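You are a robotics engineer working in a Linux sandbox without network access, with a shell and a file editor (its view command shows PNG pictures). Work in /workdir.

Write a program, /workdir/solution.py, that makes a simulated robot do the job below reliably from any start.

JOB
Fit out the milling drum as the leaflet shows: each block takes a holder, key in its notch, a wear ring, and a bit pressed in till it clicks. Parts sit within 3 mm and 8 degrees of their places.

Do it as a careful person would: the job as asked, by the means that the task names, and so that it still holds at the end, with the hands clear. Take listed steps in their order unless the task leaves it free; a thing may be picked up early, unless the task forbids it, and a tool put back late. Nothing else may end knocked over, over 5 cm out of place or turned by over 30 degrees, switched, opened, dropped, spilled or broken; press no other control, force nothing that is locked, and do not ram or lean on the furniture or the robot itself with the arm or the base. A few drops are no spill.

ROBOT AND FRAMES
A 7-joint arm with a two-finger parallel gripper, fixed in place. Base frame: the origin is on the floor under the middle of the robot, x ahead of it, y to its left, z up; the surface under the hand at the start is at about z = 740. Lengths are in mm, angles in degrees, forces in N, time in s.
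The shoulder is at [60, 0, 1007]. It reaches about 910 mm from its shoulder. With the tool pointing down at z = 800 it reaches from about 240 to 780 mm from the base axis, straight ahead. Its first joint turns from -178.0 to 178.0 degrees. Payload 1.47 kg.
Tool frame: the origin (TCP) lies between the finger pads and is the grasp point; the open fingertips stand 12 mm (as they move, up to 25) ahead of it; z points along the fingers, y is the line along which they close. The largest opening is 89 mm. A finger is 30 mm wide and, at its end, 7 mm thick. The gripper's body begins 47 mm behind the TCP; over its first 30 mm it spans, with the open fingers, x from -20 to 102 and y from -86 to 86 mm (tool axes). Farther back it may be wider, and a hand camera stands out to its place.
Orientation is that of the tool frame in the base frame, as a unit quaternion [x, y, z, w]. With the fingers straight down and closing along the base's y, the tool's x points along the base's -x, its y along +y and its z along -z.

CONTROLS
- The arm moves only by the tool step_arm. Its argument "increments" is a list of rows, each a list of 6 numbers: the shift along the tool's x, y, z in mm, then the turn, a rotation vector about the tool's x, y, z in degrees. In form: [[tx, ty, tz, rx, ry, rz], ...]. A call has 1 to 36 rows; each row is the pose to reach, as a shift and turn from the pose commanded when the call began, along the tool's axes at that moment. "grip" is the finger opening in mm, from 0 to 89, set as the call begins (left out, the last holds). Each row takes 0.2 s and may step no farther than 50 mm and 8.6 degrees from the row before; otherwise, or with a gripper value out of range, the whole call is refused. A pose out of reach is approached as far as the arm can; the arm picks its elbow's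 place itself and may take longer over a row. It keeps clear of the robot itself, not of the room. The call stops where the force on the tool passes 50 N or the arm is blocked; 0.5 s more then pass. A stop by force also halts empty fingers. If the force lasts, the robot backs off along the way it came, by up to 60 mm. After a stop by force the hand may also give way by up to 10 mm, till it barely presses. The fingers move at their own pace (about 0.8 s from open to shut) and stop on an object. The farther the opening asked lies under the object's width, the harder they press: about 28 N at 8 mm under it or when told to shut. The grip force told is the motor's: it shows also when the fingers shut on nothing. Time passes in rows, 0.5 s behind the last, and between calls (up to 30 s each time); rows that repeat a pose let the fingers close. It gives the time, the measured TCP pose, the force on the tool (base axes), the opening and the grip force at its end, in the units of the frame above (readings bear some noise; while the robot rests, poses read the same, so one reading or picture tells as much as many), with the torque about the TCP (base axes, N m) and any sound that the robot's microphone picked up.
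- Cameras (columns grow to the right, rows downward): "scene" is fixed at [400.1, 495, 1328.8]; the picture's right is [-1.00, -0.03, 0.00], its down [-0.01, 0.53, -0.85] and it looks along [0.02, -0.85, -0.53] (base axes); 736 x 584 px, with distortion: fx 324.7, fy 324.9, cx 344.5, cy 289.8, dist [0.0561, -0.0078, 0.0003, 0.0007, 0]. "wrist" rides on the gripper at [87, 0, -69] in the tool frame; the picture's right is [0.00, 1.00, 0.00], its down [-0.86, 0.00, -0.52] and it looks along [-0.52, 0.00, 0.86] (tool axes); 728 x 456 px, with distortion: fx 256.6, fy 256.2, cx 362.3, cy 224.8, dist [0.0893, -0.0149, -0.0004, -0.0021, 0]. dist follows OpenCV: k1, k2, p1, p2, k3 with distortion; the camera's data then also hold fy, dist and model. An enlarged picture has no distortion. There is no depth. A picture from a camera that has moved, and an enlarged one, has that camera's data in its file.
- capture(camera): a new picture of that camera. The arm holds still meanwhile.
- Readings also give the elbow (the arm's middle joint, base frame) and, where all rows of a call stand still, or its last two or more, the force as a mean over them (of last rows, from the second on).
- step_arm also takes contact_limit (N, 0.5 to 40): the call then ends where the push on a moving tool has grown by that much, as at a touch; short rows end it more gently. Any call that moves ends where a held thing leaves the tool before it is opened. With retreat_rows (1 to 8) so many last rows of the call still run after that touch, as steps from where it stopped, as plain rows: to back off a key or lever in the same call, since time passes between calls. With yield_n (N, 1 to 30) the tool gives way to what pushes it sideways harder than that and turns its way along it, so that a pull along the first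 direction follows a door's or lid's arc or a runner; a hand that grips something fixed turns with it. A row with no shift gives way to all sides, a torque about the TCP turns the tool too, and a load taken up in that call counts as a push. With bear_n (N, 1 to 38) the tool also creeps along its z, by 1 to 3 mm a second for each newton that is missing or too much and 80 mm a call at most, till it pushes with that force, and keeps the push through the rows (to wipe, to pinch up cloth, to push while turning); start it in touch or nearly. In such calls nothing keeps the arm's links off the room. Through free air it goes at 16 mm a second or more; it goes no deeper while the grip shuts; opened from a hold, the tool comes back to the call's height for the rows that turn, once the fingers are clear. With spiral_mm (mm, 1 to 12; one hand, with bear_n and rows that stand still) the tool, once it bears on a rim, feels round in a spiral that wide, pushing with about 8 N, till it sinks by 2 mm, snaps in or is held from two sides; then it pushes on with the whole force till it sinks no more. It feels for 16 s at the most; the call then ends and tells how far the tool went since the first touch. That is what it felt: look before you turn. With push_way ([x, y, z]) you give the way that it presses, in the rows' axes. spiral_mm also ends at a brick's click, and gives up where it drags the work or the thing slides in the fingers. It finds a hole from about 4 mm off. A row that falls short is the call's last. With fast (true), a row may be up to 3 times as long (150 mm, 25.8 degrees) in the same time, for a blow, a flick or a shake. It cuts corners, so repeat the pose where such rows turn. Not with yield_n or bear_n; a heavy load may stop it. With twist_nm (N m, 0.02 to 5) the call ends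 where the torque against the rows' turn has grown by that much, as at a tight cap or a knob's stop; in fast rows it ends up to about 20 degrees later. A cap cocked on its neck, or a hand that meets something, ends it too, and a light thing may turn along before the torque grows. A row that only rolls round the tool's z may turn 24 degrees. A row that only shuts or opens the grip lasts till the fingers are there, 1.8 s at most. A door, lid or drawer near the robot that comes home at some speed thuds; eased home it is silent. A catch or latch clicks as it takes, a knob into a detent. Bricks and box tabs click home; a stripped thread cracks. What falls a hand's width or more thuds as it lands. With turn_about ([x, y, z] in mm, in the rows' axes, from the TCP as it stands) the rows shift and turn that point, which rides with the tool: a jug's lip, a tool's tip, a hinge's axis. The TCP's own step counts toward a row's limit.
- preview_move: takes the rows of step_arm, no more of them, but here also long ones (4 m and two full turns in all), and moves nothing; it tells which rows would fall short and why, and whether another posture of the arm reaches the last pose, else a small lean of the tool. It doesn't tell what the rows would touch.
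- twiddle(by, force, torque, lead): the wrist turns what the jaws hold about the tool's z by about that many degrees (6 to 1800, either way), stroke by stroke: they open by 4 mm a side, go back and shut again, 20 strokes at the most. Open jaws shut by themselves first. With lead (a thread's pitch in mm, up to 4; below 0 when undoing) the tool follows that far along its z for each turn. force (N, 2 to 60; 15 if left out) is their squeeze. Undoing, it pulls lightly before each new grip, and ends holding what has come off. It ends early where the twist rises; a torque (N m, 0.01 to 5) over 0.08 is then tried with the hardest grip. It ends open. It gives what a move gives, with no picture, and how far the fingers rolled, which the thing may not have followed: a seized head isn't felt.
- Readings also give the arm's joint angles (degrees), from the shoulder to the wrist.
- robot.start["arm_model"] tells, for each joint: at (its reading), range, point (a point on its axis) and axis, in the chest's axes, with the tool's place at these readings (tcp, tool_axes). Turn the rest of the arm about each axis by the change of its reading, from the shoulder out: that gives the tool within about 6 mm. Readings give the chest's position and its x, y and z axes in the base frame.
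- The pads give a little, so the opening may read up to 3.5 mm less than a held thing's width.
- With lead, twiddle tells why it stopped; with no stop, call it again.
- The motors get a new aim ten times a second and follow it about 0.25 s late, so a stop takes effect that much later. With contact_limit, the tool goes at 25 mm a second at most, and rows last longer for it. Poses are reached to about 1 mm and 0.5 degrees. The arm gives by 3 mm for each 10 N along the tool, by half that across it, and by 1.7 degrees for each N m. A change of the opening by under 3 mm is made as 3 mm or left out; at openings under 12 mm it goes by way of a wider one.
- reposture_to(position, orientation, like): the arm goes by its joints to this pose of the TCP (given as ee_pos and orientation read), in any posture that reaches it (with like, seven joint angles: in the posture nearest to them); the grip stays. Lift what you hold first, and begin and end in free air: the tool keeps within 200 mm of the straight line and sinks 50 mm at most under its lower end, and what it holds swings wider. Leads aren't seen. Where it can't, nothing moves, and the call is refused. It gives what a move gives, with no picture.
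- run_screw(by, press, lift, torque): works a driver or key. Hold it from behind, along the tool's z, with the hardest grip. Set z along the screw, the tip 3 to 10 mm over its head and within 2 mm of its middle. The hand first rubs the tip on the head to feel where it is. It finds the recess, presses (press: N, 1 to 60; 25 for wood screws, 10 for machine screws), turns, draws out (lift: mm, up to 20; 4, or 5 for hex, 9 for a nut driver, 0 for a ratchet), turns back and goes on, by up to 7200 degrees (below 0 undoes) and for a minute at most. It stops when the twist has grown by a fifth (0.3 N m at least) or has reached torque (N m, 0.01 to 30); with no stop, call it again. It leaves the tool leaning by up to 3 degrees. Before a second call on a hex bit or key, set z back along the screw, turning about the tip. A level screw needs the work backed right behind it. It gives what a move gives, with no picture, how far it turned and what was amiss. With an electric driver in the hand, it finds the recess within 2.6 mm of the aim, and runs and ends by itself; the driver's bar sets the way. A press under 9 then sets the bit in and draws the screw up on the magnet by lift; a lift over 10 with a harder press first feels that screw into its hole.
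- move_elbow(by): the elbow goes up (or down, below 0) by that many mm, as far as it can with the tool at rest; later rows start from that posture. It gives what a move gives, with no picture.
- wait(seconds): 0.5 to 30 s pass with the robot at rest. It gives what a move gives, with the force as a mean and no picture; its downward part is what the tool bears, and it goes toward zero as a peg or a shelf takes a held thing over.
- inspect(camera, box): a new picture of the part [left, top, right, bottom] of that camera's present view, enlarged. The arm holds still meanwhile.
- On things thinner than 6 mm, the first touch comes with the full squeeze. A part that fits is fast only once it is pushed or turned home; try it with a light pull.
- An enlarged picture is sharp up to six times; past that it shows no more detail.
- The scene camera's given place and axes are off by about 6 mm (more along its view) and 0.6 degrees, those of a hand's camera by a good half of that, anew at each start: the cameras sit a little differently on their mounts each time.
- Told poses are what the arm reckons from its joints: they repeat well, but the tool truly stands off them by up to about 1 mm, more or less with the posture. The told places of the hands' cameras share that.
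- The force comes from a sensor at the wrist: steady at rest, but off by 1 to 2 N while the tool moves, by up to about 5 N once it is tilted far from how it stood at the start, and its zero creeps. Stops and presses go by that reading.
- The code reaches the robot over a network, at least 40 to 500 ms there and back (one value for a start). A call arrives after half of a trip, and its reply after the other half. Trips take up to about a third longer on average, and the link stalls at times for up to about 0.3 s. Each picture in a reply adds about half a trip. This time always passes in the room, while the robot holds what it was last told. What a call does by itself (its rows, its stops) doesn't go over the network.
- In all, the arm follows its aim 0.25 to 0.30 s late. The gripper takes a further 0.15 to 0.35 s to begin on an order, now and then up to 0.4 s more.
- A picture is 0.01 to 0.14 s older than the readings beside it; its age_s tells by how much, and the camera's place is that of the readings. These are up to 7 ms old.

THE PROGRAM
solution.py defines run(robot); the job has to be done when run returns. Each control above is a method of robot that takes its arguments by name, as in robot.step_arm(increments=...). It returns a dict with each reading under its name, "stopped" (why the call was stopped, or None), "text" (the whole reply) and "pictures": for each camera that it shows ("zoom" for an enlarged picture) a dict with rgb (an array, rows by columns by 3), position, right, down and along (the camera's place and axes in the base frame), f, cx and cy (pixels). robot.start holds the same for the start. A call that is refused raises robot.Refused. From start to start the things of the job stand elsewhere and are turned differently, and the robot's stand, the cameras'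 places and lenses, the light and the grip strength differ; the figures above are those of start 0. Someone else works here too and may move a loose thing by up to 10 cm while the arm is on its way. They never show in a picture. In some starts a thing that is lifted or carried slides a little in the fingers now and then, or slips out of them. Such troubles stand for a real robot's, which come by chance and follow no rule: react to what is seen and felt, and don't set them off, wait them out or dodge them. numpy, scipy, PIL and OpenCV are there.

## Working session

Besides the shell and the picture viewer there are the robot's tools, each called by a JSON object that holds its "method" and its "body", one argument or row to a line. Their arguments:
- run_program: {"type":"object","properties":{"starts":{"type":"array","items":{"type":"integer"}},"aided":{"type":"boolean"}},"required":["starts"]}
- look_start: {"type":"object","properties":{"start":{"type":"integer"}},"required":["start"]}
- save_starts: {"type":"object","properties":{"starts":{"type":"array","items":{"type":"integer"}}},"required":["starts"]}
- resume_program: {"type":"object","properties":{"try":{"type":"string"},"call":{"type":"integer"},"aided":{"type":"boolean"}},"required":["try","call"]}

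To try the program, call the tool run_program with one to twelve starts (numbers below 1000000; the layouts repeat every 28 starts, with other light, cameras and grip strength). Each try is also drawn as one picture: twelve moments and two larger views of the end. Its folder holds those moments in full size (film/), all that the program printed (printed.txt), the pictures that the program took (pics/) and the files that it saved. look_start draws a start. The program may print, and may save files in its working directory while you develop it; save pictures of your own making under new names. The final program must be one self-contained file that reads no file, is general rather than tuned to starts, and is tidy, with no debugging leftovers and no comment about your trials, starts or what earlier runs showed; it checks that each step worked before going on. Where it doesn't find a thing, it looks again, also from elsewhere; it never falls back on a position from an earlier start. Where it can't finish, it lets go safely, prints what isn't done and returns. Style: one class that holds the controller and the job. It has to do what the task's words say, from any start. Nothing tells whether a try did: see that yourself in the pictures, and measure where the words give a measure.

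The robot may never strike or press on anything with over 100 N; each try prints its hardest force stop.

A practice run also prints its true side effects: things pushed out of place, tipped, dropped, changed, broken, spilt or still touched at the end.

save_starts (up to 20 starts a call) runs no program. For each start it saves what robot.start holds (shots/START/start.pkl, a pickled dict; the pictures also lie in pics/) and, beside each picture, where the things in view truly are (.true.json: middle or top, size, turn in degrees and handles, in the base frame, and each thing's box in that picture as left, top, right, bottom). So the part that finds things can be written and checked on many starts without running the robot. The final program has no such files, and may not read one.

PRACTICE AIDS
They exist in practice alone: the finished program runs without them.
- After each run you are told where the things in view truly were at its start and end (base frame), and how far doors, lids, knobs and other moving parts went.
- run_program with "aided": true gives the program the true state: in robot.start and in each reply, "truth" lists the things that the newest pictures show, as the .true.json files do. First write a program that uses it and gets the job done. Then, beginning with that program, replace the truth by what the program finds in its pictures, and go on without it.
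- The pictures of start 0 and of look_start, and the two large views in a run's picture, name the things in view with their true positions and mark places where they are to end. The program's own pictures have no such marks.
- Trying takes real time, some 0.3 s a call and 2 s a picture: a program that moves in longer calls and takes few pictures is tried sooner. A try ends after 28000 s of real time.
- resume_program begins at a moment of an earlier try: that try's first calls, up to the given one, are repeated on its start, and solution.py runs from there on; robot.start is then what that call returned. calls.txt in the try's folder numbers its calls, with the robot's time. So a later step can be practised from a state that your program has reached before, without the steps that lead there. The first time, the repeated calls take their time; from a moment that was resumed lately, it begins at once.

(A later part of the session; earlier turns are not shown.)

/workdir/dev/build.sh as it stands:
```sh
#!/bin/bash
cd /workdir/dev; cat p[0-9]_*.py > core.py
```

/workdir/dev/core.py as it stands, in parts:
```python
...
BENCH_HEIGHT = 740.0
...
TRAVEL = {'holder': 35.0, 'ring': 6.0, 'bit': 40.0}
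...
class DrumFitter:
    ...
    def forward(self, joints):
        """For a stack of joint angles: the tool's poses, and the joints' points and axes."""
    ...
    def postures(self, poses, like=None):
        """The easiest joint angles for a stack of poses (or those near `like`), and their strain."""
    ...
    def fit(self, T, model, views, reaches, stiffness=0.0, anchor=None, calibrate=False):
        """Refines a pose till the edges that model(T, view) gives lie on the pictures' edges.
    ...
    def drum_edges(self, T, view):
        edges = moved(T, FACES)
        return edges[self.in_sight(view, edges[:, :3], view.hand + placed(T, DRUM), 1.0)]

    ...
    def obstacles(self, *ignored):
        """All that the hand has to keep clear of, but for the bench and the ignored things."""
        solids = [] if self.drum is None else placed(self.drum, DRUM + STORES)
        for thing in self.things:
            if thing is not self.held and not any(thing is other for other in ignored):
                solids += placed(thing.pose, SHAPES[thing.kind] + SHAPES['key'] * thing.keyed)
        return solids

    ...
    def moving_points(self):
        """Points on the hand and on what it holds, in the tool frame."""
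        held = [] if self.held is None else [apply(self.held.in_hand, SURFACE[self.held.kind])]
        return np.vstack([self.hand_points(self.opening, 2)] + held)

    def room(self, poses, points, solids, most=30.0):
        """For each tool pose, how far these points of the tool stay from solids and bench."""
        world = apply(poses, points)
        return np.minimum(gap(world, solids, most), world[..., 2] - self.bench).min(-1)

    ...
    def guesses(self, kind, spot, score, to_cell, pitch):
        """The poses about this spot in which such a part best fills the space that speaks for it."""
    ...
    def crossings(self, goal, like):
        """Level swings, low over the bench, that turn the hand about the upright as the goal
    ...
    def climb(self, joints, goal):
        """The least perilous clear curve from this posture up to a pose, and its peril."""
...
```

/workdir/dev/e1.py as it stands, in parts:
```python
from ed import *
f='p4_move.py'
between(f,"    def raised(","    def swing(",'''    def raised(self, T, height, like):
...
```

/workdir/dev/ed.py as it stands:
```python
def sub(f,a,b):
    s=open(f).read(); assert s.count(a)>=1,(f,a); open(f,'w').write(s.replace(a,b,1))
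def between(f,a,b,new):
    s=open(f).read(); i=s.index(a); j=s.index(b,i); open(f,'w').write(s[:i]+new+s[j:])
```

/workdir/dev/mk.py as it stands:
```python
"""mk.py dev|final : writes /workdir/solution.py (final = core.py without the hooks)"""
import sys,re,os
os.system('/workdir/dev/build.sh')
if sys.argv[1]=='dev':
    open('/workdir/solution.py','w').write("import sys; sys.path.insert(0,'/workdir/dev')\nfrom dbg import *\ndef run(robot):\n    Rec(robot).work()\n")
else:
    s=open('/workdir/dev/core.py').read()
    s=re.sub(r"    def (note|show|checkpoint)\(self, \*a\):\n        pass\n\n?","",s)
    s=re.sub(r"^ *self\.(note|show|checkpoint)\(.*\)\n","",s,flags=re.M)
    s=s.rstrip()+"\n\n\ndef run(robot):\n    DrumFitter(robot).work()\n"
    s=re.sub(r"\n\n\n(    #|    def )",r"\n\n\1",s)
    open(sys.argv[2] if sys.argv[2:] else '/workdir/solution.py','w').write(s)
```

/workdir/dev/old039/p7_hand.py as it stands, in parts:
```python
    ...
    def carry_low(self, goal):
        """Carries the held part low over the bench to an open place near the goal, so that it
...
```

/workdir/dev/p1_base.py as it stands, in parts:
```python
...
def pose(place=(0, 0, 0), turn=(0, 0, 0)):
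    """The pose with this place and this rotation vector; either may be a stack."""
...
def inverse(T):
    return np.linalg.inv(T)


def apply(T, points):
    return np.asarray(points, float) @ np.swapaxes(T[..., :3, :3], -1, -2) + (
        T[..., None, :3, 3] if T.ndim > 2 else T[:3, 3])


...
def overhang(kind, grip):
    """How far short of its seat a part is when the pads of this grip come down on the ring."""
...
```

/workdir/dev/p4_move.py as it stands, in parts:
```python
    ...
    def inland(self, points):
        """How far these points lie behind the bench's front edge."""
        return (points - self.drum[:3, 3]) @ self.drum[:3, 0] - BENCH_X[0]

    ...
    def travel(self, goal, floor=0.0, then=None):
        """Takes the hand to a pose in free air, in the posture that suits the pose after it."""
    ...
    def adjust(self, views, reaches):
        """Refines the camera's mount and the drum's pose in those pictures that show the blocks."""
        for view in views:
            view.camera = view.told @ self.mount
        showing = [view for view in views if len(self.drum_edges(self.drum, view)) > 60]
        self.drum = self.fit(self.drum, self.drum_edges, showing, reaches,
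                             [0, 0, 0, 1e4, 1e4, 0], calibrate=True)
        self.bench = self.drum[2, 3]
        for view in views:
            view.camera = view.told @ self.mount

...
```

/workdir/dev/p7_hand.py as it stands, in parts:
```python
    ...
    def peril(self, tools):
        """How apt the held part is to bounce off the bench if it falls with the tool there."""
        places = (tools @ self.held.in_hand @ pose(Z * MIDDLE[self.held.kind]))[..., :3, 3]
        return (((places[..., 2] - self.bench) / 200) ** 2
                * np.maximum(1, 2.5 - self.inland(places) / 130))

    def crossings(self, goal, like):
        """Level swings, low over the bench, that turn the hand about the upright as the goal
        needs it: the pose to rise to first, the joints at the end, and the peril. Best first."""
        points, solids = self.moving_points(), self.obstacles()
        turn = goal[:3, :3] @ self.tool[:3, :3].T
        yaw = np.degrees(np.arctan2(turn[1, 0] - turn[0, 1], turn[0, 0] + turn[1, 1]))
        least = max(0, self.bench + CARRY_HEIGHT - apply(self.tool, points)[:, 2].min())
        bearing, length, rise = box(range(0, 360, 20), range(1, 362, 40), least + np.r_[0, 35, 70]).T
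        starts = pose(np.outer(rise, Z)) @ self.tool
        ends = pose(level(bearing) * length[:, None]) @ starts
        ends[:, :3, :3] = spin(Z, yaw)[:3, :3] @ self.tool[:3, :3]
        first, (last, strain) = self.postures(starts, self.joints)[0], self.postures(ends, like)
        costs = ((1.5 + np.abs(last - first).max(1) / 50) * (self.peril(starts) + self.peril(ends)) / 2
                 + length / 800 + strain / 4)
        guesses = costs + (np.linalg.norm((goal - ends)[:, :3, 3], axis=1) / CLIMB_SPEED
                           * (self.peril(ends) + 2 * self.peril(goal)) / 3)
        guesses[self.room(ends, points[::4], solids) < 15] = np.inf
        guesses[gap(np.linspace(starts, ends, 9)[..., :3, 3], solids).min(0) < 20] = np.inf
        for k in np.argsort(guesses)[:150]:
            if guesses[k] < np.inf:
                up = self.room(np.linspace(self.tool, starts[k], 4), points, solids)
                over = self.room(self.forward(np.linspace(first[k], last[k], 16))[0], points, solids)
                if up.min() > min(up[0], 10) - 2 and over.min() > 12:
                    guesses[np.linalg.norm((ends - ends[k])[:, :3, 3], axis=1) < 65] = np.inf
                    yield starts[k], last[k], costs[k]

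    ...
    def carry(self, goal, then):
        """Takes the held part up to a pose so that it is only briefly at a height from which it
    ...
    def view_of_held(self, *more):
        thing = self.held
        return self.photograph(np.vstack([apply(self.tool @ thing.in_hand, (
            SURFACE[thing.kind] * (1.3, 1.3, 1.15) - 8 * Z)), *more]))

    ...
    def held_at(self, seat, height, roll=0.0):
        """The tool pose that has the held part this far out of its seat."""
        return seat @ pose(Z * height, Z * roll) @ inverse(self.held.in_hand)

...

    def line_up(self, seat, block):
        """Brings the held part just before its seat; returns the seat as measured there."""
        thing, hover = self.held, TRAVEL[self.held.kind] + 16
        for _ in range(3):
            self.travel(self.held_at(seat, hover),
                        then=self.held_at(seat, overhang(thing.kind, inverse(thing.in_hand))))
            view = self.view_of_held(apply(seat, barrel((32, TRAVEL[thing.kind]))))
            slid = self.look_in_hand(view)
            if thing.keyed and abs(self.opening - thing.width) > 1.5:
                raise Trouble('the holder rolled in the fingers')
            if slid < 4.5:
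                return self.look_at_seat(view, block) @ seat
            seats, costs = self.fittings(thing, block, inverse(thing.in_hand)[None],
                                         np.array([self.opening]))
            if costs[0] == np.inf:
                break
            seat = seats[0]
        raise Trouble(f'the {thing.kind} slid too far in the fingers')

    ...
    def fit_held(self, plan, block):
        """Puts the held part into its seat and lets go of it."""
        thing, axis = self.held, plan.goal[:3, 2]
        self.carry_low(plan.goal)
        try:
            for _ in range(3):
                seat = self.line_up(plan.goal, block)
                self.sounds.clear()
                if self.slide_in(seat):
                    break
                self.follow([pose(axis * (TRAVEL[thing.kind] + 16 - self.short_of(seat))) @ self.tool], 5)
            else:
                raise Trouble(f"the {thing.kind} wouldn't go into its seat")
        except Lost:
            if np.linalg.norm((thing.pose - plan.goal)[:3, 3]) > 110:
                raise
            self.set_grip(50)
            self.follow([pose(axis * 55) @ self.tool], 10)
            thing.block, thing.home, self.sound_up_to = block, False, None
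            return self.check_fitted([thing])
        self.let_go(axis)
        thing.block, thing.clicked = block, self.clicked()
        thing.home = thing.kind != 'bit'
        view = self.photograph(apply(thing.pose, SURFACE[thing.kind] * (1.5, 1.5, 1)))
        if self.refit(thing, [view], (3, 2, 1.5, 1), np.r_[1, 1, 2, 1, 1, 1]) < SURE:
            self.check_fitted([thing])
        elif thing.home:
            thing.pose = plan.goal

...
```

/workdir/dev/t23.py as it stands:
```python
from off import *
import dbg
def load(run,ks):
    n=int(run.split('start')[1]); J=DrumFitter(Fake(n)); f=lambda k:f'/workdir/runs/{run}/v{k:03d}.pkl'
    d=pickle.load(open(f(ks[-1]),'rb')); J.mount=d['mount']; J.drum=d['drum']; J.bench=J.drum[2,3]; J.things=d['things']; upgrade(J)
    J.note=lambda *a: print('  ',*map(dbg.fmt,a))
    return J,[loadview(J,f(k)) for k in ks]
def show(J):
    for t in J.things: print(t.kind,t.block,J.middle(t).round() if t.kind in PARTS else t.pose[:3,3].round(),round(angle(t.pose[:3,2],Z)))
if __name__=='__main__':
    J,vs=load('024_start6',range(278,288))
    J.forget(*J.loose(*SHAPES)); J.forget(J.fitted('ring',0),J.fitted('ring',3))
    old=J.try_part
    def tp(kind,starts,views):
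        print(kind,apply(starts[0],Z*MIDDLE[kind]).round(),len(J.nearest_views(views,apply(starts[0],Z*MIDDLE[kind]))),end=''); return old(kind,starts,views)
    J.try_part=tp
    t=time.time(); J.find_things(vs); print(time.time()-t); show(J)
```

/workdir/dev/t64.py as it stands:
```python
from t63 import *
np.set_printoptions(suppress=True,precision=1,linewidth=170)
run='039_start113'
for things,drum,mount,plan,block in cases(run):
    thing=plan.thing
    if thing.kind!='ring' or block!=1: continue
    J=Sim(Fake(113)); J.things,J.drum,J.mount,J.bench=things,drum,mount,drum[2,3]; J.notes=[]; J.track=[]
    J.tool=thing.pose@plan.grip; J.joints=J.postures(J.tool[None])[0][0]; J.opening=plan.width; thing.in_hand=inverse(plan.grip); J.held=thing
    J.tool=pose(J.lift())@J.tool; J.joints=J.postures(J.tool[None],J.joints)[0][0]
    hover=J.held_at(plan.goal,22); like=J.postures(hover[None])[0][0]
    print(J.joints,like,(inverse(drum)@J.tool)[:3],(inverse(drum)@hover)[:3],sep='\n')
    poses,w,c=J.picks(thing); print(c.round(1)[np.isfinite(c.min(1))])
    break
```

```bash
cd /workdir/dev; cat > e2.py <<'E'
from ed import *
between('p7_hand.py','        guesses[self.room(ends, points[::4]','            if guesses[k] < np.inf:','''        for share in (1, 0.5, 0.25, 0.75):
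            live = np.flatnonzero(guesses < np.inf)
            if len(live):
                poses = self.forward(first[live] + share * (last - first)[live])[0]
                guesses[live[self.room(poses, points[::3], solids) < 12]] = np.inf
        for k in np.argsort(guesses):
''')
E
python3 e2.py; ./build.sh; time python3 t63.py v 039_start110 039_start113 039_start109 039_start106 | sed 's/\.0,/,/g; s/\.0\]/]/g' | awk '$0 ~ /\[\]$/ || $0 ~ /UNREACH|TROUBLE|overshoot/ || $0 ~ /risk ([7-9]|1[0-9])\./'
```

```text
holder 2 [-100.  220.   63.] turn 157 all 10.8 high 3.3 risk 7.3 top 222 end 189 minx -102 room 12 cpu 0.7 [[[-100, 220, 63], [-100, 220, 126], [-124, 187, 126]]]
ring 0 [-137. -132.   56.] turn 120 all 7.2 high 6.8 risk 6.0 top 185 end 174 minx -101 room 18 cpu 1.9 []
ring 1 [-125.   19.   55.] turn 165 all 8.1 high 7.5 risk 11.4 top 217 end 185 minx -161 room 18 cpu 2.1 []
ring 1 [-127.   19.   56.] turn 166 all 8.8 high 8.2 risk 12.3 top 217 end 185 minx -156 room 18 cpu 1.8 []
bit 3 [ -55. -232.   65.] turn 121 all 9.2 high 3.3 risk 10.2 top 235 end 235 minx -166 room 11 cpu 0.6 [[[-55, -232, 65], [-55, -232, 128], [-173, 23, 128]]]
57 all, high, risk, overshoot, cpu: [ 7.01  3.2   4.53 18.93  0.68]
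real	1m9.512s
user	1m38.834s
sys	0m1.648s
```

```bash
cd /workdir/dev; cat >> t64.py <<'E'
for s,q,c in islice(J.crossings(hover,like),8):
    T=J.forward(q[None])[0][0]; p,m=J.climb(q,hover)
    print(apply(inverse(drum),T[:3,3]),q,c,m,J.postures(p,q)[1],J.room(p,J.moving_points(),J.obstacles()))
E
python3 t64.py | tail -n +23
```

```text
 [ inf  4.3  4.9  7.1 11.4  8.8  inf  inf  inf  inf  inf  inf  inf  inf  inf  inf  inf  inf  inf  inf  inf  inf  inf  inf]]
```

```bash
cd /workdir/dev; sed -i 's/if up.min() > min(up\[0\], 10) - 2 and over/if up.min() > min(up[0], 4) - 2 and over/; s/up = self.room(np.linspace(self.tool, starts\[k\], 4), points, solids)/up = self.room(np.linspace(self.tool, starts[k], 8), points, solids)/' p7_hand.py; ./build.sh; time python3 t63.py v 039_start110 039_start113 039_start109 039_start106 039_start104 039_start112| sed 's/\.0,/,/g; s/\.0\]/]/g' | awk '$0 ~ /\[\]$/ || $0 ~ /UNREACH|TROUBLE|overshoot/ || $0 ~ /risk ([7-9]|1[0-9])\./'
```

```text
holder 2 [-100.  220.   63.] turn 157 all 10.8 high 3.3 risk 7.3 top 222 end 189 minx -102 room 12 cpu 1.1 [[[-100, 220, 63], [-100, 220, 126], [-124, 187, 126]]]
bit 3 [ -55. -232.   65.] turn 121 all 9.2 high 3.3 risk 10.2 top 235 end 235 minx -166 room 11 cpu 0.6 [[[-55, -232, 65], [-55, -232, 128], [-173, 23, 128]]]
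bit 3 [ -71. -567.   67.] turn 78 all 7.1 high 4.1 risk 8.3 top 277 end 235 minx -108 room 12 cpu 0.6 [[[-71, -567, 67], [-71, -567, 93], [110, -255, 93]]]
bit 2 [-149.   -7.   66.] turn 73 all 6.3 high 3.5 risk 7.9 top 240 end 236 minx -127 room 12 cpu 1.1 [[[-149, -7, 66], [-149, -7, 128], [-132, 30, 128]]]
bit 3 [ -74. -328.   66.] turn 106 all 6.6 high 3.3 risk 8.7 top 235 end 235 minx -152 room 12 cpu 0.7 [[[-74, -328, 66], [-74, -328, 129], [-156, -18, 128]]]
83 all, high, risk, overshoot, cpu: [ 6.8   3.01  4.28 18.28  0.65]
real	1m32.210s
user	2m3.177s
sys	0m2.471s
```

```bash
cd /workdir/dev; cat > e2.py <<'E'
from ed import *
between('p7_hand.py','        return (((places[..., 2] - self.bench) / 200)','    def crossings','''        height = np.maximum(20, places[..., 2] - self.bench)
        return (height / 200) ** 2 + 4 * np.exp(-2 * np.maximum(0, self.inland(places)) / height)

''')
sub('p7_hand.py',"        self.carry_low(plan.goal)\n","        self.carry(*self.way_in(plan.goal))\n")
between('p7_hand.py','    def line_up(self','            view = self.view_of_held(apply(seat','''    def way_in(self, seat):
        """The tool's poses with the held part just before its seat, and as far in as it can go."""
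        kind = self.held.kind
        return (self.held_at(seat, TRAVEL[kind] + 16),
                self.held_at(seat, overhang(kind, inverse(self.held.in_hand))))

    def line_up(self, seat, block):
        """Brings the held part just before its seat; returns the seat as measured there."""
        thing = self.held
        for _ in range(3):
            before, within = self.way_in(seat)
            self.travel(before, then=within)
''')
sub('p4_move.py','''        showing = [view for view in views if len(self.drum_edges(self.drum, view)) > 60]
        self.drum = self.fit(self.drum, self.drum_edges, showing, reaches,
                             [0, 0, 0, 1e4, 1e4, 0], calibrate=True)
''','''        showing = [view for view in views if len(self.drum_edges(self.drum, view)) > 60]
        self.drum = self.fit(self.drum, self.drum_edges, showing, reaches, [0, 0, 3, 1e4, 1e4, 0],
                             pose(Z * (BENCH_HEIGHT - self.drum[2, 3])) @ self.drum, calibrate=True)
''')
E
python3 e2.py; python3 mk.py dev; time python3 t63.py v 039_start110 039_start113 039_start109  039_start112| sed 's/\.0,/,/g; s/\.0\]/]/g' | awk '$0 ~ /\[\]$/ || $0 ~ /UNREACH|TROUBLE|overshoot/ || $0 ~ /risk ([7-9]|1[0-9])\./'; grep -n "def fit_held" -A12 p7_hand.py
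```

```text
bit 2 [-149.   -7.   66.] turn 73 all 6.3 high 3.5 risk 7.9 top 240 end 236 minx -127 room 12 cpu 0.7 [[[-149, -7, 66], [-149, -7, 128], [-132, 30, 128]]]
bit 3 [ -74. -328.   66.] turn 106 all 7.9 high 4.1 risk 8.4 top 277 end 235 minx -108 room 12 cpu 0.7 [[[-74, -328, 66], [-74, -328, 94], [108, -244, 94]]]
56 all, high, risk, overshoot, cpu: [ 6.89  3.2   4.23 19.65  0.53]
381:    def fit_held(self, plan, block):
382-        """Puts the held part into its seat and lets go of it."""
383-        thing, axis = self.held, plan.goal[:3, 2]
384-        self.carry(*self.way_in(plan.goal))
385-        try:
386-            for _ in range(3):
387-                seat = self.line_up(plan.goal, block)
388-                self.sounds.clear()
389-                if self.slide_in(seat):
390-                    break
391-                self.follow([pose(axis * (TRAVEL[thing.kind] + 16 - self.short_of(seat))) @ self.tool], 5)
392-            else:
393-                raise Trouble(f"the {thing.kind} wouldn't go into its seat")
real	0m33.:00s
user	0m51.791s
sys	0m1.658s
```

{"method": "run_program", "body": {
  "starts": [99,104,109,110,113,106,117,118,119,120,121,122]
}}

```text
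start 99: the program ran to its end; ended at 896 s after 475 calls; force stops 0; side effects: none; picture: runs/040_start99/film.png
truly, at the start (base frame, mm): bit holder middle [387.0, 105.0, 781.0], turned 109.0 degrees; wear ring middle [480.0, -349.0, 745.0], turned -104.0 degrees; bit holder middle [467.0, 201.0, 761.0], turned -169.0 degrees; wear ring middle [407.0, -24.0, 745.0], turned 138.0 degrees; bit holder middle [613.0, 201.0, 781.0], turned -96.0 degrees; wear ring middle [516.0, -583.0, 745.0], turned -29.0 degrees; bit holder middle [581.0, 275.0, 781.0], turned -120.0 degrees; wear ring middle [635.0, -493.0, 745.0], turned 55.0 degrees; cutter bit middle [745.0, -77.0, 759.0], turned -132.0 degrees; cutter bit middle [345.0, -465.0, 759.0], turned 173.0 degrees; cutter bit middle [572.0, -531.0, 759.0], turned -154.0 degrees; cutter bit middle [386.0, -218.0, 759.0], turned -36.0 degrees; holder block middle [480.0, 313.0, 758.0], turned -97.0 degrees
truly, at the end (base frame, mm): bit holder middle [601.0, -171.0, 853.0], turned -89.0 degrees; wear ring middle [592.0, -171.0, 892.0], turned 166.0 degrees; bit holder middle [493.0, 70.0, 879.0], turned -90.0 degrees; wear ring middle [471.0, 70.0, 914.0], turned -73.0 degrees; bit holder middle [565.0, -90.0, 865.0], turned -90.0 degrees; wear ring middle [552.0, -90.0, 903.0], turned -30.0 degrees; bit holder middle [529.0, -10.0, 874.0], turned -90.0 degrees; wear ring middle [512.0, -10.0, 911.0], turned -169.0 degrees; cutter bit middle [589.0, -171.0, 901.0], turned -81.0 degrees; cutter bit middle [549.0, -90.0, 913.0], turned 32.0 degrees; cutter bit middle [508.0, -10.0, 919.0], turned 31.0 degrees; cutter bit middle [466.0, 70.0, 922.0], turned 26.0 degrees; leaflet middle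 [865.0, 21.0, 873.0], turned -76.0 degrees; bit block middle [590.0, -385.0, 760.0], turned -90.0 degrees
The drum is fitted out.

start 104: the program ran to its end; ended at 767 s after 491 calls; force stops 0; side effects: none; picture: runs/040_start104/film.png
truly, at the start (base frame, mm): bit holder middle [349.0, 164.0, 781.0], turned -23.0 degrees; wear ring middle [323.0, -54.0, 745.0], turned -33.0 degrees; bit holder middle [476.0, 244.0, 791.0], turned 60.0 degrees; wear ring middle [490.0, -453.0, 745.0], turned 109.0 degrees; bit holder middle [628.0, 207.0, 781.0], turned -99.0 degrees; wear ring middle [381.0, -261.0, 745.0], turned -169.0 degrees; bit holder middle [622.0, 285.0, 781.0], turned 131.0 degrees; wear ring middle [395.0, -180.0, 745.0], turned 114.0 degrees; cutter bit middle [596.0, -315.0, 788.0], turned -164.0 degrees; cutter bit middle [437.0, -354.0, 759.0], turned -95.0 degrees; cutter bit middle [435.0, -173.0, 760.0], turned -88.0 degrees; cutter bit middle [703.0, -231.0, 789.0], turned 65.0 degrees
truly, at the end (base frame, mm): bit holder middle [479.0, 90.0, 874.0], turned -90.0 degrees; wear ring middle [462.0, 90.0, 911.0], turned 84.0 degrees; bit holder middle [443.0, 170.0, 879.0], turned -90.0 degrees; wear ring middle [502.0, 10.0, 903.0], turned 53.0 degrees; bit holder middle [550.0, -70.0, 852.0], turned -90.0 degrees; wear ring middle [541.0, -70.0, 892.0], turned -155.0 degrees; bit holder middle [516.0, 10.0, 865.0], turned -90.0 degrees; wear ring middle [422.0, 170.0, 914.0], turned -122.0 degrees; cutter bit middle [499.0, 10.0, 913.0], turned -67.0 degrees; cutter bit middle [458.0, 90.0, 919.0], turned -8.0 degrees; cutter bit middle [416.0, 170.0, 922.0], turned 8.0 degrees; cutter bit middle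 [539.0, -70.0, 902.0], turned -2.0 degrees; bit block middle [614.0, -227.0, 760.0], turned -71.0 degrees; leaflet middle [855.0, 67.0, 873.0], turned -102.0 degrees
The drum is fitted out.

start 109: the program ran to its end; ended at 853 s after 511 calls; force stops 0; side effects: none; picture: runs/040_start109/film.png
truly, at the start (base frame, mm): bit holder middle [393.0, 208.0, 781.0], turned 27.0 degrees; wear ring middle [359.0, -375.0, 745.0], turned -72.0 degrees; bit holder middle [534.0, 321.0, 781.0], turned 139.0 degrees; wear ring middle [476.0, -234.0, 745.0], turned 115.0 degrees; bit holder middle [617.0, 484.0, 781.0], turned 58.0 degrees; wear ring middle [523.0, -403.0, 745.0], turned -55.0 degrees; bit holder middle [373.0, 464.0, 781.0], turned -33.0 degrees; wear ring middle [385.0, -245.0, 745.0], turned -149.0 degrees; cutter bit middle [344.0, -99.0, 759.0], turned 44.0 degrees; cutter bit middle [725.0, -312.0, 759.0], turned -164.0 degrees; cutter bit middle [645.0, -191.0, 759.0], turned 17.0 degrees; cutter bit middle [463.0, -295.0, 759.0], turned -74.0 degrees; holder block middle [433.0, 351.0, 758.0], turned -98.0 degrees
truly, at the end (base frame, mm): bit holder middle [601.0, -70.0, 853.0], turned -89.0 degrees; wear ring middle [512.0, 90.0, 911.0], turned 23.0 degrees; bit holder middle [566.0, 10.0, 865.0], turned -89.0 degrees; wear ring middle [591.0, -70.0, 892.0], turned -128.0 degrees; bit holder middle [529.0, 90.0, 874.0], turned -90.0 degrees; wear ring middle [472.0, 170.0, 914.0], turned 85.0 degrees; bit holder middle [493.0, 170.0, 879.0], turned -90.0 degrees; wear ring middle [552.0, 10.0, 903.0], turned 41.0 degrees; cutter bit middle [508.0, 90.0, 920.0], turned 30.0 degrees; cutter bit middle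 [589.0, -70.0, 902.0], turned -81.0 degrees; cutter bit middle [467.0, 170.0, 922.0], turned 42.0 degrees; cutter bit middle [549.0, 10.0, 913.0], turned 44.0 degrees; leaflet middle [870.0, 150.0, 873.0], turned -88.0 degrees; bit block middle [590.0, -285.0, 760.0], turned -90.0 degrees
Setback: the bit isn't where it was.
The drum is fitted out.

start 110: the program ran to its end; ended at 1167 s after 619 calls; force stops 0; side effects: none; picture: runs/040_start110/film.png
truly, at the start (base frame, mm): bit holder middle [145.0, 638.0, 781.0], turned -109.0 degrees; wear ring middle [663.0, 54.0, 745.0], turned -36.0 degrees; bit holder middle [257.0, 425.0, 781.0], turned 149.0 degrees; wear ring middle [492.0, 163.0, 745.0], turned 8.0 degrees; bit holder middle [136.0, 476.0, 781.0], turned 118.0 degrees; wear ring middle [836.0, 20.0, 745.0], turned 75.0 degrees; bit holder middle [81.0, 554.0, 781.0], turned -123.0 degrees; wear ring middle [636.0, 174.0, 745.0], turned -7.0 degrees; cutter bit middle [738.0, -10.0, 759.0], turned 100.0 degrees; cutter bit middle [684.0, 190.0, 759.0], turned -44.0 degrees; cutter bit middle [572.0, -18.0, 759.0], turned 168.0 degrees; cutter bit middle [654.0, 414.0, 759.0], turned -78.0 degrees
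truly, at the end (base frame, mm): bit holder middle [452.0, 367.0, 874.0], turned -45.0 degrees; wear ring middle [440.0, 355.0, 911.0], turned 123.0 degrees; bit holder middle [616.0, 304.0, 852.0], turned -44.0 degrees; wear ring middle [609.0, 298.0, 892.0], turned 39.0 degrees; bit holder middle [535.0, 336.0, 865.0], turned -44.0 degrees; wear ring middle [355.0, 383.0, 914.0], turned -99.0 degrees; bit holder middle [369.0, 398.0, 879.0], turned -45.0 degrees; wear ring middle [525.0, 327.0, 904.0], turned 54.0 degrees; cutter bit middle [523.0, 325.0, 913.0], turned 89.0 degrees; cutter bit middle [607.0, 297.0, 902.0], turned -33.0 degrees; cutter bit middle [437.0, 352.0, 919.0], turned 159.0 degrees; cutter bit middle [351.0, 379.0, 922.0], turned 107.0 degrees; bit block middle [760.0, 145.0, 760.0], turned -45.0 degrees; leaflet middle [711.0, 612.0, 873.0], turned -52.0 degrees
Setback: the ring slipped out of the fingers.
Setback: the fingers didn't get a true hold of the ring.
Setback: the ring isn't where it was.
Setback: the bit slipped out of the fingers.
The drum is fitted out.

start 113: the program ran to its end; ended at 1076 s after 629 calls; force stops 0; side effects: none; picture: runs/040_start113/film.png
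truly, at the start (base frame, mm): bit holder middle [273.0, 662.0, 781.0], turned 107.0 degrees; wear ring middle [425.0, 114.0, 745.0], turned -51.0 degrees; bit holder middle [94.0, 672.0, 781.0], turned 69.0 degrees; wear ring middle [669.0, 434.0, 745.0], turned -15.0 degrees; bit holder middle [158.0, 379.0, 781.0], turned 10.0 degrees; wear ring middle [541.0, 101.0, 745.0], turned -40.0 degrees; bit holder middle [340.0, 592.0, 781.0], turned 72.0 degrees; wear ring middle [236.0, 334.0, 745.0], turned -151.0 degrees; cutter bit middle [725.0, 222.0, 759.0], turned -14.0 degrees; cutter bit middle [424.0, 54.0, 759.0], turned 93.0 degrees; cutter bit middle [612.0, 473.0, 759.0], turned 88.0 degrees; cutter bit middle [521.0, 478.0, 759.0], turned -61.0 degrees; leaflet middle [516.0, 728.0, 873.0], turned -39.0 degrees; holder block middle [167.0, 743.0, 758.0], turned -43.0 degrees
truly, at the end (base frame, mm): bit holder middle [393.0, 407.0, 865.0], turned -45.0 degrees; wear ring middle [213.0, 454.0, 914.0], turned -13.0 degrees; bit holder middle [311.0, 438.0, 874.0], turned -45.0 degrees; wear ring middle [468.0, 369.0, 892.0], turned 93.0 degrees; bit holder middle [474.0, 375.0, 852.0], turned -45.0 degrees; wear ring middle [299.0, 426.0, 911.0], turned 22.0 degrees; bit holder middle [228.0, 469.0, 879.0], turned -45.0 degrees; wear ring middle [383.0, 398.0, 904.0], turned 60.0 degrees; cutter bit middle [381.0, 396.0, 913.0], turned 110.0 degrees; cutter bit middle [466.0, 367.0, 902.0], turned -41.0 degrees; cutter bit middle [296.0, 423.0, 920.0], turned 25.0 degrees; cutter bit middle [210.0, 450.0, 922.0], turned 49.0 degrees; bit block middle [625.0, 281.0, 760.0], turned -35.0 degrees
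Setback: couldn't make out the holder in the fingers.
Setback: the ring slipped out of the fingers.
The drum is fitted out.

start 106: the program ran to its end; ended at 890 s after 506 calls; force stops 0; side effects: none; picture: runs/040_start106/film.png
truly, at the start (base frame, mm): bit holder middle [124.0, 496.0, 781.0], turned 123.0 degrees; wear ring middle [519.0, 20.0, 745.0], turned -157.0 degrees; bit holder middle [228.0, 483.0, 781.0], turned 172.0 degrees; wear ring middle [629.0, 378.0, 745.0], turned 142.0 degrees; bit holder middle [227.0, 279.0, 781.0], turned 89.0 degrees; wear ring middle [350.0, 184.0, 745.0], turned -168.0 degrees; bit holder middle [209.0, 685.0, 781.0], turned 23.0 degrees; wear ring middle [778.0, -24.0, 745.0], turned 132.0 degrees; cutter bit middle [490.0, -8.0, 759.0], turned -172.0 degrees; cutter bit middle [611.0, -85.0, 759.0], turned 136.0 degrees; cutter bit middle [533.0, 144.0, 759.0], turned -77.0 degrees; cutter bit middle [784.0, 211.0, 759.0], turned -49.0 degrees; bit block middle [665.0, 132.0, 760.0], turned -36.0 degrees
truly, at the end (base frame, mm): bit holder middle [381.0, 367.0, 874.0], turned -45.0 degrees; wear ring middle [284.0, 383.0, 914.0], turned -178.0 degrees; bit holder middle [463.0, 336.0, 865.0], turned -45.0 degrees; wear ring middle [539.0, 298.0, 892.0], turned 22.0 degrees; bit holder middle [545.0, 304.0, 853.0], turned -45.0 degrees; wear ring middle [454.0, 327.0, 903.0], turned 133.0 degrees; bit holder middle [299.0, 398.0, 879.0], turned -46.0 degrees; wear ring middle [369.0, 355.0, 911.0], turned 58.0 degrees; cutter bit middle [537.0, 297.0, 902.0], turned -3.0 degrees; cutter bit middle [452.0, 325.0, 914.0], turned 89.0 degrees; cutter bit middle [280.0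, 379.0, 922.0], turned 124.0 degrees; cutter bit middle [367.0, 353.0, 920.0], turned 70.0 degrees; leaflet middle [692.0, 562.0, 873.0], turned -43.0 degrees; bit block middle [665.0, 132.0, 760.0], turned -36.0 degrees
Setback: the fingers didn't get a true hold of the ring.
Setback: the ring isn't where it was.
The drum is fitted out.

start 117: the program ran to its end; ended at 1561 s after 755 calls; force stops 0; side effects: none; picture: runs/040_start117/film.png
truly, at the start (base frame, mm): bit holder middle [434.0, 547.0, 791.0], turned -93.0 degrees; wear ring middle [342.0, 109.0, 745.0], turned 5.0 degrees; bit holder middle [405.0, 797.0, 781.0], turned 45.0 degrees; wear ring middle [260.0, 52.0, 745.0], turned 72.0 degrees; bit holder middle [308.0, 458.0, 781.0], turned -98.0 degrees; wear ring middle [349.0, -52.0, 745.0], turned -59.0 degrees; bit holder middle [260.0, 668.0, 781.0], turned -105.0 degrees; wear ring middle [449.0, -60.0, 745.0], turned -48.0 degrees; cutter bit middle [291.0, -89.0, 759.0], turned 46.0 degrees; cutter bit middle [581.0, 154.0, 759.0], turned 86.0 degrees; cutter bit middle [229.0, -45.0, 759.0], turned 92.0 degrees; cutter bit middle [598.0, 223.0, 759.0], turned -8.0 degrees; bit block middle [505.0, 59.0, 760.0], turned -83.0 degrees
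truly, at the end (base frame, mm): bit holder middle [466.0, 310.0, 865.0], turned -91.0 degrees; wear ring middle [412.0, 390.0, 911.0], turned -71.0 degrees; bit holder middle [358.0, 832.0, 761.0], turned -163.0 degrees; wear ring middle [260.0, 52.0, 745.0], turned 72.0 degrees; bit holder middle [501.0, 230.0, 853.0], turned -90.0 degrees; wear ring middle [452.0, 310.0, 904.0], turned -103.0 degrees; bit holder middle [430.0, 390.0, 874.0], turned -90.0 degrees; wear ring middle [492.0, 230.0, 892.0], turned -63.0 degrees; cutter bit middle [449.0, 310.0, 913.0], turned 43.0 degrees; cutter bit middle [490.0, 230.0, 902.0], turned -57.0 degrees; cutter bit middle [409.0, 390.0, 920.0], turned 8.0 degrees; cutter bit middle [598.0, 223.0, 759.0], turned -8.0 degrees; bit block middle [505.0, 59.0, 760.0], turned -83.0 degrees; leaflet middle [777.0, 307.0, 873.0], turned -92.0 degrees
Setback: the holder isn't where it was.
Setback: the holder isn't where it was.
Setback: the holder isn't where it was.
Setback: the holder isn't where it was.
Setback: the holder isn't where it was.
Setback: found no way to take a holder.
Setback: found no way to take a holder.
Setback: found no way to take a holder.
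Setback: found no way to take a holder.
Setback: the bit slipped out of the fingers.
Setback: the bit slipped out of the fingers.
Not done: the holder of block 4, the ring of block 4, the bit of block 4.

start 118: the program ran to its end; ended at 1174 s after 609 calls; force stops 0; side effects: none; picture: runs/040_start118/film.png
truly, at the start (base frame, mm): bit holder middle [53.0, 458.0, 781.0], turned -92.0 degrees; wear ring middle [646.0, 140.0, 745.0], turned 179.0 degrees; bit holder middle [166.0, 697.0, 781.0], turned -132.0 degrees; wear ring middle [406.0, 119.0, 745.0], turned 21.0 degrees; bit holder middle [89.0, 539.0, 781.0], turned 18.0 degrees; wear ring middle [547.0, 66.0, 745.0], turned 132.0 degrees; bit holder middle [-6.0, 787.0, 781.0], turned -27.0 degrees; wear ring middle [301.0, 289.0, 745.0], turned 31.0 degrees; cutter bit middle [585.0, 400.0, 759.0], turned 48.0 degrees; cutter bit middle [458.0, 268.0, 759.0], turned 34.0 degrees; cutter bit middle [642.0, 138.0, 763.0], turned -110.0 degrees; cutter bit middle [492.0, 455.0, 759.0], turned -38.0 degrees
truly, at the end (base frame, mm): bit holder middle [275.0, 473.0, 874.0], turned -45.0 degrees; wear ring middle [178.0, 489.0, 914.0], turned -102.0 degrees; bit holder middle [357.0, 442.0, 865.0], turned -45.0 degrees; wear ring middle [348.0, 433.0, 903.0], turned 99.0 degrees; bit holder middle [439.0, 411.0, 852.0], turned -45.0 degrees; wear ring middle [263.0, 461.0, 911.0], turned -174.0 degrees; bit holder middle [193.0, 504.0, 879.0], turned -45.0 degrees; wear ring middle [432.0, 404.0, 892.0], turned 151.0 degrees; cutter bit middle [346.0, 431.0, 913.0], turned 83.0 degrees; cutter bit middle [260.0, 459.0, 920.0], turned 50.0 degrees; cutter bit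 middle [430.0, 403.0, 902.0], turned -29.0 degrees; cutter bit middle [174.0, 486.0, 922.0], turned -23.0 degrees
Setback: the fingers didn't get a true hold of the ring.
Setback: the ring isn't where it was.
The drum is fitted out.

start 119: the program ran to its end; ended at 976 s after 576 calls; force stops 0; side effects: none; picture: runs/040_start119/film.png
truly, at the start (base frame, mm): bit holder middle [581.0, 280.0, 781.0], turned 175.0 degrees; wear ring middle [456.0, -425.0, 745.0], turned -32.0 degrees; bit holder middle [439.0, 383.0, 781.0], turned 77.0 degrees; wear ring middle [713.0, -134.0, 745.0], turned -174.0 degrees; bit holder middle [494.0, 492.0, 781.0], turned 112.0 degrees; wear ring middle [754.0, -385.0, 745.0], turned -12.0 degrees; bit holder middle [388.0, 186.0, 781.0], turned 98.0 degrees; wear ring middle [487.0, -306.0, 745.0], turned 67.0 degrees; cutter bit middle [400.0, -350.0, 759.0], turned 36.0 degrees; cutter bit middle [406.0, -420.0, 759.0], turned 121.0 degrees; cutter bit middle [397.0, -122.0, 759.0], turned -66.0 degrees; cutter bit middle [792.0, -30.0, 759.0], turned 154.0 degrees
truly, at the end (base frame, mm): bit holder middle [650.0, -70.0, 852.0], turned -90.0 degrees; wear ring middle [562.0, 90.0, 911.0], turned 123.0 degrees; bit holder middle [579.0, 90.0, 874.0], turned -90.0 degrees; wear ring middle [641.0, -70.0, 892.0], turned -173.0 degrees; bit holder middle [543.0, 170.0, 879.0], turned -90.0 degrees; wear ring middle [522.0, 170.0, 914.0], turned 168.0 degrees; bit holder middle [616.0, 10.0, 865.0], turned -90.0 degrees; wear ring middle [602.0, 10.0, 903.0], turned 99.0 degrees; cutter bit middle [558.0, 90.0, 920.0], turned -87.0 degrees; cutter bit middle [599.0, 10.0, 913.0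], turned -17.0 degrees; cutter bit middle [639.0, -70.0, 902.0], turned -80.0 degrees; cutter bit middle [517.0, 170.0, 923.0], turned -11.0 degrees; leaflet middle [936.0, 26.0, 873.0], turned -93.0 degrees; bit block middle [657.0, -277.0, 760.0], turned -103.0 degrees
Setback: the ring slipped out of the fingers.
Setback: the bit slipped out of the fingers.
The drum is fitted out.

start 120: the program ran to its end; ended at 844 s after 476 calls; force stops 0; side effects: none; picture: runs/040_start120/film.png
truly, at the start (base frame, mm): bit holder middle [336.0, 166.0, 781.0], turned 92.0 degrees; wear ring middle [486.0, -335.0, 745.0], turned -178.0 degrees; bit holder middle [394.0, 324.0, 781.0], turned 44.0 degrees; wear ring middle [405.0, -140.0, 745.0], turned 125.0 degrees; bit holder middle [508.0, 242.0, 791.0], turned -101.0 degrees; wear ring middle [417.0, 40.0, 745.0], turned -143.0 degrees; bit holder middle [403.0, 487.0, 781.0], turned -128.0 degrees; wear ring middle [688.0, -32.0, 745.0], turned 83.0 degrees; cutter bit middle [594.0, -139.0, 799.0], turned 58.0 degrees; cutter bit middle [681.0, 24.0, 759.0], turned 6.0 degrees; cutter bit middle [427.0, -236.0, 759.0], turned -112.0 degrees; cutter bit middle [609.0, -404.0, 759.0], turned -143.0 degrees; holder block middle [510.0, 385.0, 758.0], turned -90.0 degrees
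truly, at the end (base frame, mm): bit holder middle [566.0, 10.0, 865.0], turned -90.0 degrees; wear ring middle [552.0, 10.0, 903.0], turned 169.0 degrees; bit holder middle [529.0, 90.0, 874.0], turned -90.0 degrees; wear ring middle [592.0, -70.0, 892.0], turned 94.0 degrees; bit holder middle [601.0, -70.0, 853.0], turned -90.0 degrees; wear ring middle [472.0, 170.0, 914.0], turned 26.0 degrees; bit holder middle [493.0, 170.0, 879.0], turned -90.0 degrees; wear ring middle [512.0, 90.0, 911.0], turned 25.0 degrees; cutter bit middle [590.0, -70.0, 902.0], turned 109.0 degrees; cutter bit middle [467.0, 170.0, 922.0], turned -103.0 degrees; cutter bit middle [549.0, 10.0, 913.0], turned 41.0 degrees; cutter bit middle [508.0, 90.0, 919.0], turned 27.0 degrees; leaflet middle [870.0, -7.0, 873.0], turned -90.0 degrees; bit block middle [590.0, -285.0, 760.0], turned -90.0 degrees
Setback: the bit isn't where it was.
The drum is fitted out.

start 121: the program ran to its end; ended at 896 s after 521 calls; force stops 0; side effects: none; picture: runs/040_start121/film.png
truly, at the start (base frame, mm): bit holder middle [868.0, 13.0, 781.0], turned 170.0 degrees; wear ring middle [243.0, -433.0, 745.0], turned 30.0 degrees; bit holder middle [657.0, 51.0, 781.0], turned 134.0 degrees; wear ring middle [494.0, -515.0, 745.0], turned 35.0 degrees; bit holder middle [804.0, -190.0, 781.0], turned -140.0 degrees; wear ring middle [130.0, -606.0, 745.0], turned 139.0 degrees; bit holder middle [500.0, -63.0, 781.0], turned -3.0 degrees; wear ring middle [380.0, -262.0, 745.0], turned 64.0 degrees; cutter bit middle [371.0, -716.0, 759.0], turned 125.0 degrees; cutter bit middle [164.0, -457.0, 759.0], turned -160.0 degrees; cutter bit middle [318.0, -472.0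, 759.0], turned 152.0 degrees; cutter bit middle [277.0, -322.0, 759.0], turned 110.0 degrees
truly, at the end (base frame, mm): bit holder middle [575.0, -193.0, 879.0], turned -134.0 degrees; wear ring middle [504.0, -348.0, 903.0], turned -28.0 degrees; bit holder middle [544.0, -275.0, 874.0], turned -135.0 degrees; wear ring middle [560.0, -178.0, 914.0], turned -130.0 degrees; bit holder middle [513.0, -357.0, 865.0], turned -135.0 degrees; wear ring middle [532.0, -263.0, 911.0], turned -101.0 degrees; bit holder middle [481.0, -439.0, 853.0], turned -133.0 degrees; wear ring middle [475.0, -432.0, 892.0], turned 170.0 degrees; cutter bit middle [501.0, -346.0, 913.0], turned -88.0 degrees; cutter bit middle [474.0, -431.0, 902.0], turned -123.0 degrees; cutter bit middle [556.0, -174.0, 922.0], turned 38.0 degrees; cutter bit middle [529.0, -261.0, 920.0], turned 76.0 degrees; leaflet middle [771.0, -510.0, 873.0], turned -149.0 degrees; bit block middle [322.0, -583.0, 760.0], turned -135.0 degrees
Setback: the bit isn't where it was.
The drum is fitted out.

start 122: the program ran to its end; ended at 1306 s after 719 calls; force stops 0; side effects: none; picture: runs/040_start122/film.png
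truly, at the start (base frame, mm): bit holder middle [528.0, 567.0, 781.0], turned 108.0 degrees; wear ring middle [723.0, -51.0, 745.0], turned 131.0 degrees; bit holder middle [435.0, 363.0, 781.0], turned 75.0 degrees; wear ring middle [488.0, -296.0, 745.0], turned 166.0 degrees; bit holder middle [673.0, 479.0, 781.0], turned -52.0 degrees; wear ring middle [475.0, -210.0, 745.0], turned 61.0 degrees; bit holder middle [391.0, 148.0, 781.0], turned -42.0 degrees; wear ring middle [496.0, -141.0, 745.0], turned -144.0 degrees; cutter bit middle [423.0, 54.0, 759.0], turned -62.0 degrees; cutter bit middle [376.0, -166.0, 759.0], turned 147.0 degrees; cutter bit middle [427.0, -42.0, 759.0], turned -66.0 degrees; cutter bit middle [369.0, -310.0, 759.0], turned 55.0 degrees; bit block middle [640.0, -235.0, 760.0], turned -90.0 degrees
truly, at the end (base frame, mm): bit holder middle [579.0, 140.0, 874.0], turned -90.0 degrees; wear ring middle [522.0, 220.0, 914.0], turned 125.0 degrees; bit holder middle [543.0, 220.0, 879.0], turned -91.0 degrees; wear ring middle [562.0, 140.0, 911.0], turned 119.0 degrees; bit holder middle [616.0, 60.0, 865.0], turned -91.0 degrees; wear ring middle [602.0, 60.0, 904.0], turned -46.0 degrees; bit holder middle [650.0, -20.0, 852.0], turned -90.0 degrees; wear ring middle [641.0, -21.0, 892.0], turned -9.0 degrees; cutter bit middle [473.0, 98.0, 759.0], turned 26.0 degrees; cutter bit middle [599.0, 60.0, 913.0], turned 41.0 degrees; cutter bit middle [558.0, 140.0, 919.0], turned -63.0 degrees; cutter bit middle [639.0, -20.0, 902.0], turned -157.0 degrees; leaflet middle [920.0, -20.0, 873.0], turned -89.0 degrees; bit block middle [640.0, -235.0, 760.0], turned -90.0 degrees
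Setback: the holder isn't where it was.
Setback: the ring slipped out of the fingers.
Setback: the bit slipped out of the fingers.
Setback: found no way to take a bit.
Setback: found no way to take a bit.
Setback: found no way to take a bit.
Setback: found no way to take a bit.
Setback: found no way to take a bit.
Setback: found no way to take a bit.
Setback: found no way to take a bit.
Setback: found no way to take a bit.
Setback: found no way to take a bit.
Not done: the bit of block 4.
```

```bash
cd /workdir; grep -n "holder 3" -A8 runs/040_start117/log.txt | grep -v "refit \(bit\|ring\)\|seated" | cut -c1-170 | head -70; echo; grep -h climbed runs/040_*/log.txt | awk '{$1="";$2="";print}' | cut -c1-120 | shuf -n 12 --random-source=/bin/ls
```

```text
65:== state 136 holder 3 t=236
66-[148 v40] refit holder 0.69 [-1.8  0.7 -0.1][0.8 0.6 0. ]
67-[153 v41] refit holder 0.63 [ 0.  0. -0.][-0.  0. -0.]
68-[153 v41] key 38.04 0.00
69-[153 v41] refit holder 0.70 [ 0.1 -0.  -0.1][-0.1 -0.  -0.8]
70:== state 153 holder 3 t=260
71-[153 v41] plan fit holder at [404. 799. 740.] tilt 0 cost 4.7 pitch 45 w44 goal [419. 470. 847.] 0.8
72-[159 v42] refit holder 0.15 [ 0.1 -0.  -0.1][0. 0. 0.]
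73-[159 v42] !!! the holder isn't where it was [-35. 436. 133.]
74-[169 v46] try holder 0.59 [449. 782. 761.]
75-[169 v46] found [0, 0, 0]
76:== state 169 holder 3 t=282
77-[183 v49] refit holder 0.67 [-0.6  0.1  0.5][0.7 0.1 0. ]
78-[184 v50] refit holder 0.70 [ 0. -0. -0.][0. 0. 0.]
79-[184 v50] key 32.97 0.00
80-[184 v50] refit holder 0.74 [ 0.  -0.1 -0. ][ 0.  -0.  -0.9]
81:== state 184 holder 3 t=320
82-[184 v50] plan shove holder at [499. 781. 762.] tilt 90 cost 23.4 pitch -0 [-100.    9.    0.]
83-[188 v51] refit holder 0.70 [ 0.1 -0.   0.2][-0.  -0.1  0. ]
84-[189 v51] down [ 0.6 -0.3 -0.3][ 0.   0.1 -0.1] None
85-[190 v51] shoved [-104.   10.   -0.] [0.7, -0.4, 2.2] None
86:== state 191 holder 3 t=359
87-[205 v54] refit holder 0.10 [3.3 3.9 0.6][ 1.1 -0.7  0. ]
88-[205 v54] second thoughts 0.15 [ 6.  45.  38.2][  18.9   95.3 -139.7]
89-[205 v54] !!! the holder isn't where it was [-155.  423.  102.]
90-[214 v58] try holder 0.62 [405. 797. 762.]
91-[214 v58] found [0, 0, 0]
92:== state 214 holder 3 t=392
93-[228 v61] refit holder 0.72 [ 0.   1.4 -0. ][1.2 0.1 0. ]
94-[229 v62] refit holder 0.69 [ 0. -0. -0.][0. 0. 0.]
95-[229 v62] key 67.11 0.00
96-[229 v62] refit holder 0.81 [0.1 0.1 0. ][0.1 0.  1. ]
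97:== state 229 holder 3 t=433
98-[229 v62] plan shove holder at [451. 777. 762.] tilt 90 cost 22.5 pitch 0 [-95.  31.   0.]
99-[233 v63] refit holder 0.70 [ 0.  -0.1  0.2][0.1 0.  0. ]
100-[234 v63] down [ 0.6  0.4 -0.4][0.1 0.  0.1] None
101-[235 v63] shoved [-100.   33.   -1.] [0.8, -0.8, 2.3] None
102:== state 236 holder 3 t=478
103-[247 v66] refit holder 0.04 [1.3 1.4 1. ][-2.1  1.7  0. ]
104-[247 v66] second thoughts 0.08 [12.4 45.4 24.2][-17.  -85.6 152.7]
105-[247 v66] !!! the holder isn't where it was [-165.  448.  114.]
106-[256 v70] try holder 0.63 [398. 803. 761.]
107-[256 v70] found [0, 0, 0]
108:== state 256 holder 3 t=507
109-[270 v73] refit holder 0.72 [-1.   0.2 -0.2][ 0.7 -0.  -0. ]
110-[274 v74] refit holder 0.69 [ 0. -0.  0.][0. 0. 0.]
111-[274 v74] key 63.75 0.00
112-[274 v74] refit holder 0.79 [ 0.1 -0.   0. ][-0.  -0.  -0.6]
113:== state 274 holder 3 t=558
114-[274 v74] plan shove holder at [441. 777. 762.] tilt 90 cost 23.4 pitch -81 [-91.  42.   0.]
115-[279 v75] refit holder 0.74 [-0.2  0.  -0.2][-0.1 -0.1  0. ]
116-[280 v75] down [ 0.  -0.2 -0.6][-0.1 -0.1  0.1] None
117-[281 v75] shoved [-96.  44.  -0.] [0.4, -0.4, 1.8] None
118:== state 282 holder 3 t=603
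119-[293 v78] refit holder 0.09 [-3.  -2.5  1.8][-3.   3.2 -0. ]
120-[293 v78] second thoughts 0.11 [-8.6  1.3  5.5][  3.9   0.8 179.8]
121-[293 v78] !!! the holder isn't where it was [-283.  370.   77.]
122-[303 v82] try holder 0.62 [377. 817. 763.]
123-[303 v82] found [0, 0, 0]
124:== state 303 holder 3 t=633
125-[313 v85] refit holder 0.72 [-0.7  1.3 -0.1][ 0.2  0.3 -0. ]
126-[316 v86] refit holder 0.63 [-0.  0.  0.][-0. -0. -0.]
127-[316 v86] key 49.57 0.00
128-[316 v86] refit holder 0.74 [0.1 0.1 0.1][-0.1 -0.2  0.4]
129:== state 316 holder 3 t=675
130-[316 v86] plan shove holder at [413. 783. 762.] tilt 90 cost 24.7 pitch 3 [-32.  25.   0.]
131-[319 v87] refit holder 0.73 [0.2 0.  0.5][0.  0.1 0. ]
132-[320 v87] down [0.1 1.4 0.6][-0.1 -0.1  0. ] None
133-[321 v87] shoved [-36.  28.  -0.] [1.5, -2.2, 2.5] None
134:== state 322 holder 3 t=710

  climbed [-0.1 -0.3 1.6][-0.3 0.2 0. ] [8.0, -1.0, -12.0, 2.0, 4.0, -3.0, -4.0]
  climbed [-0.7 0.1 -1.5][0.2 0. 0.1] [0.0, 0.0, -1.0, -0.0, -0.0, 1.0, 0.0]
  climbed [-0.3 0.2 0. ][0. 0. 0.] [-3.0, 0.0, 3.0, 0.0, 1.0, -0.0, -1.0]
  climbed [ 1. -0.4 -1.1][-0.1 -0.4 -0.1] [0.0, 0.0, 0.0, -1.0, -0.0, 1.0, 0.0]
  climbed [-0.3 0.2 -0.7][0. 0.3 0. ] [2.0, -0.0, -2.0, 0.0, 1.0, -0.0, -1.0]
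  climbed [0.5 0.6 0.4][-0.1 -0. -0.1] [-15.0, -0.0, 15.0, -0.0, 7.0, 0.0, -5.0]
  climbed [0.9 0.6 0.1][-0.1 0.1 -0.4] [-25.0, -2.0, 26.0, 2.0, 22.0, -5.0, -16.0]
  climbed [ 1.1 -0.9 -0.1][ 0. -0.1 0. ] [-30.0, -2.0, 29.0, -0.0, 12.0, -0.0, -9.0]
  climbed [-0.9 0.5 -0.4][-0.2 0. 0.2] [2.0, 0.0, -2.0, -0.0, 0.0, 0.0, 0.0]
  climbed [-1. -0.3 0.8][ 0.2 -0.1 -0.1] [2.0, -0.0, -2.0, 0.0, -0.0, -0.0, 0.0]
  climbed [2.8 1.9 0.4][ 0.2 -0.3 0.3] [-32.0, -3.0, 31.0, 0.0, 19.0, -2.0, -14.0]
  climbed [-0.4 1.1 0.3][-0. 0.4 0.1] [6.0, -1.0, -13.0, 2.0, 6.0, -3.0, -5.0]
```

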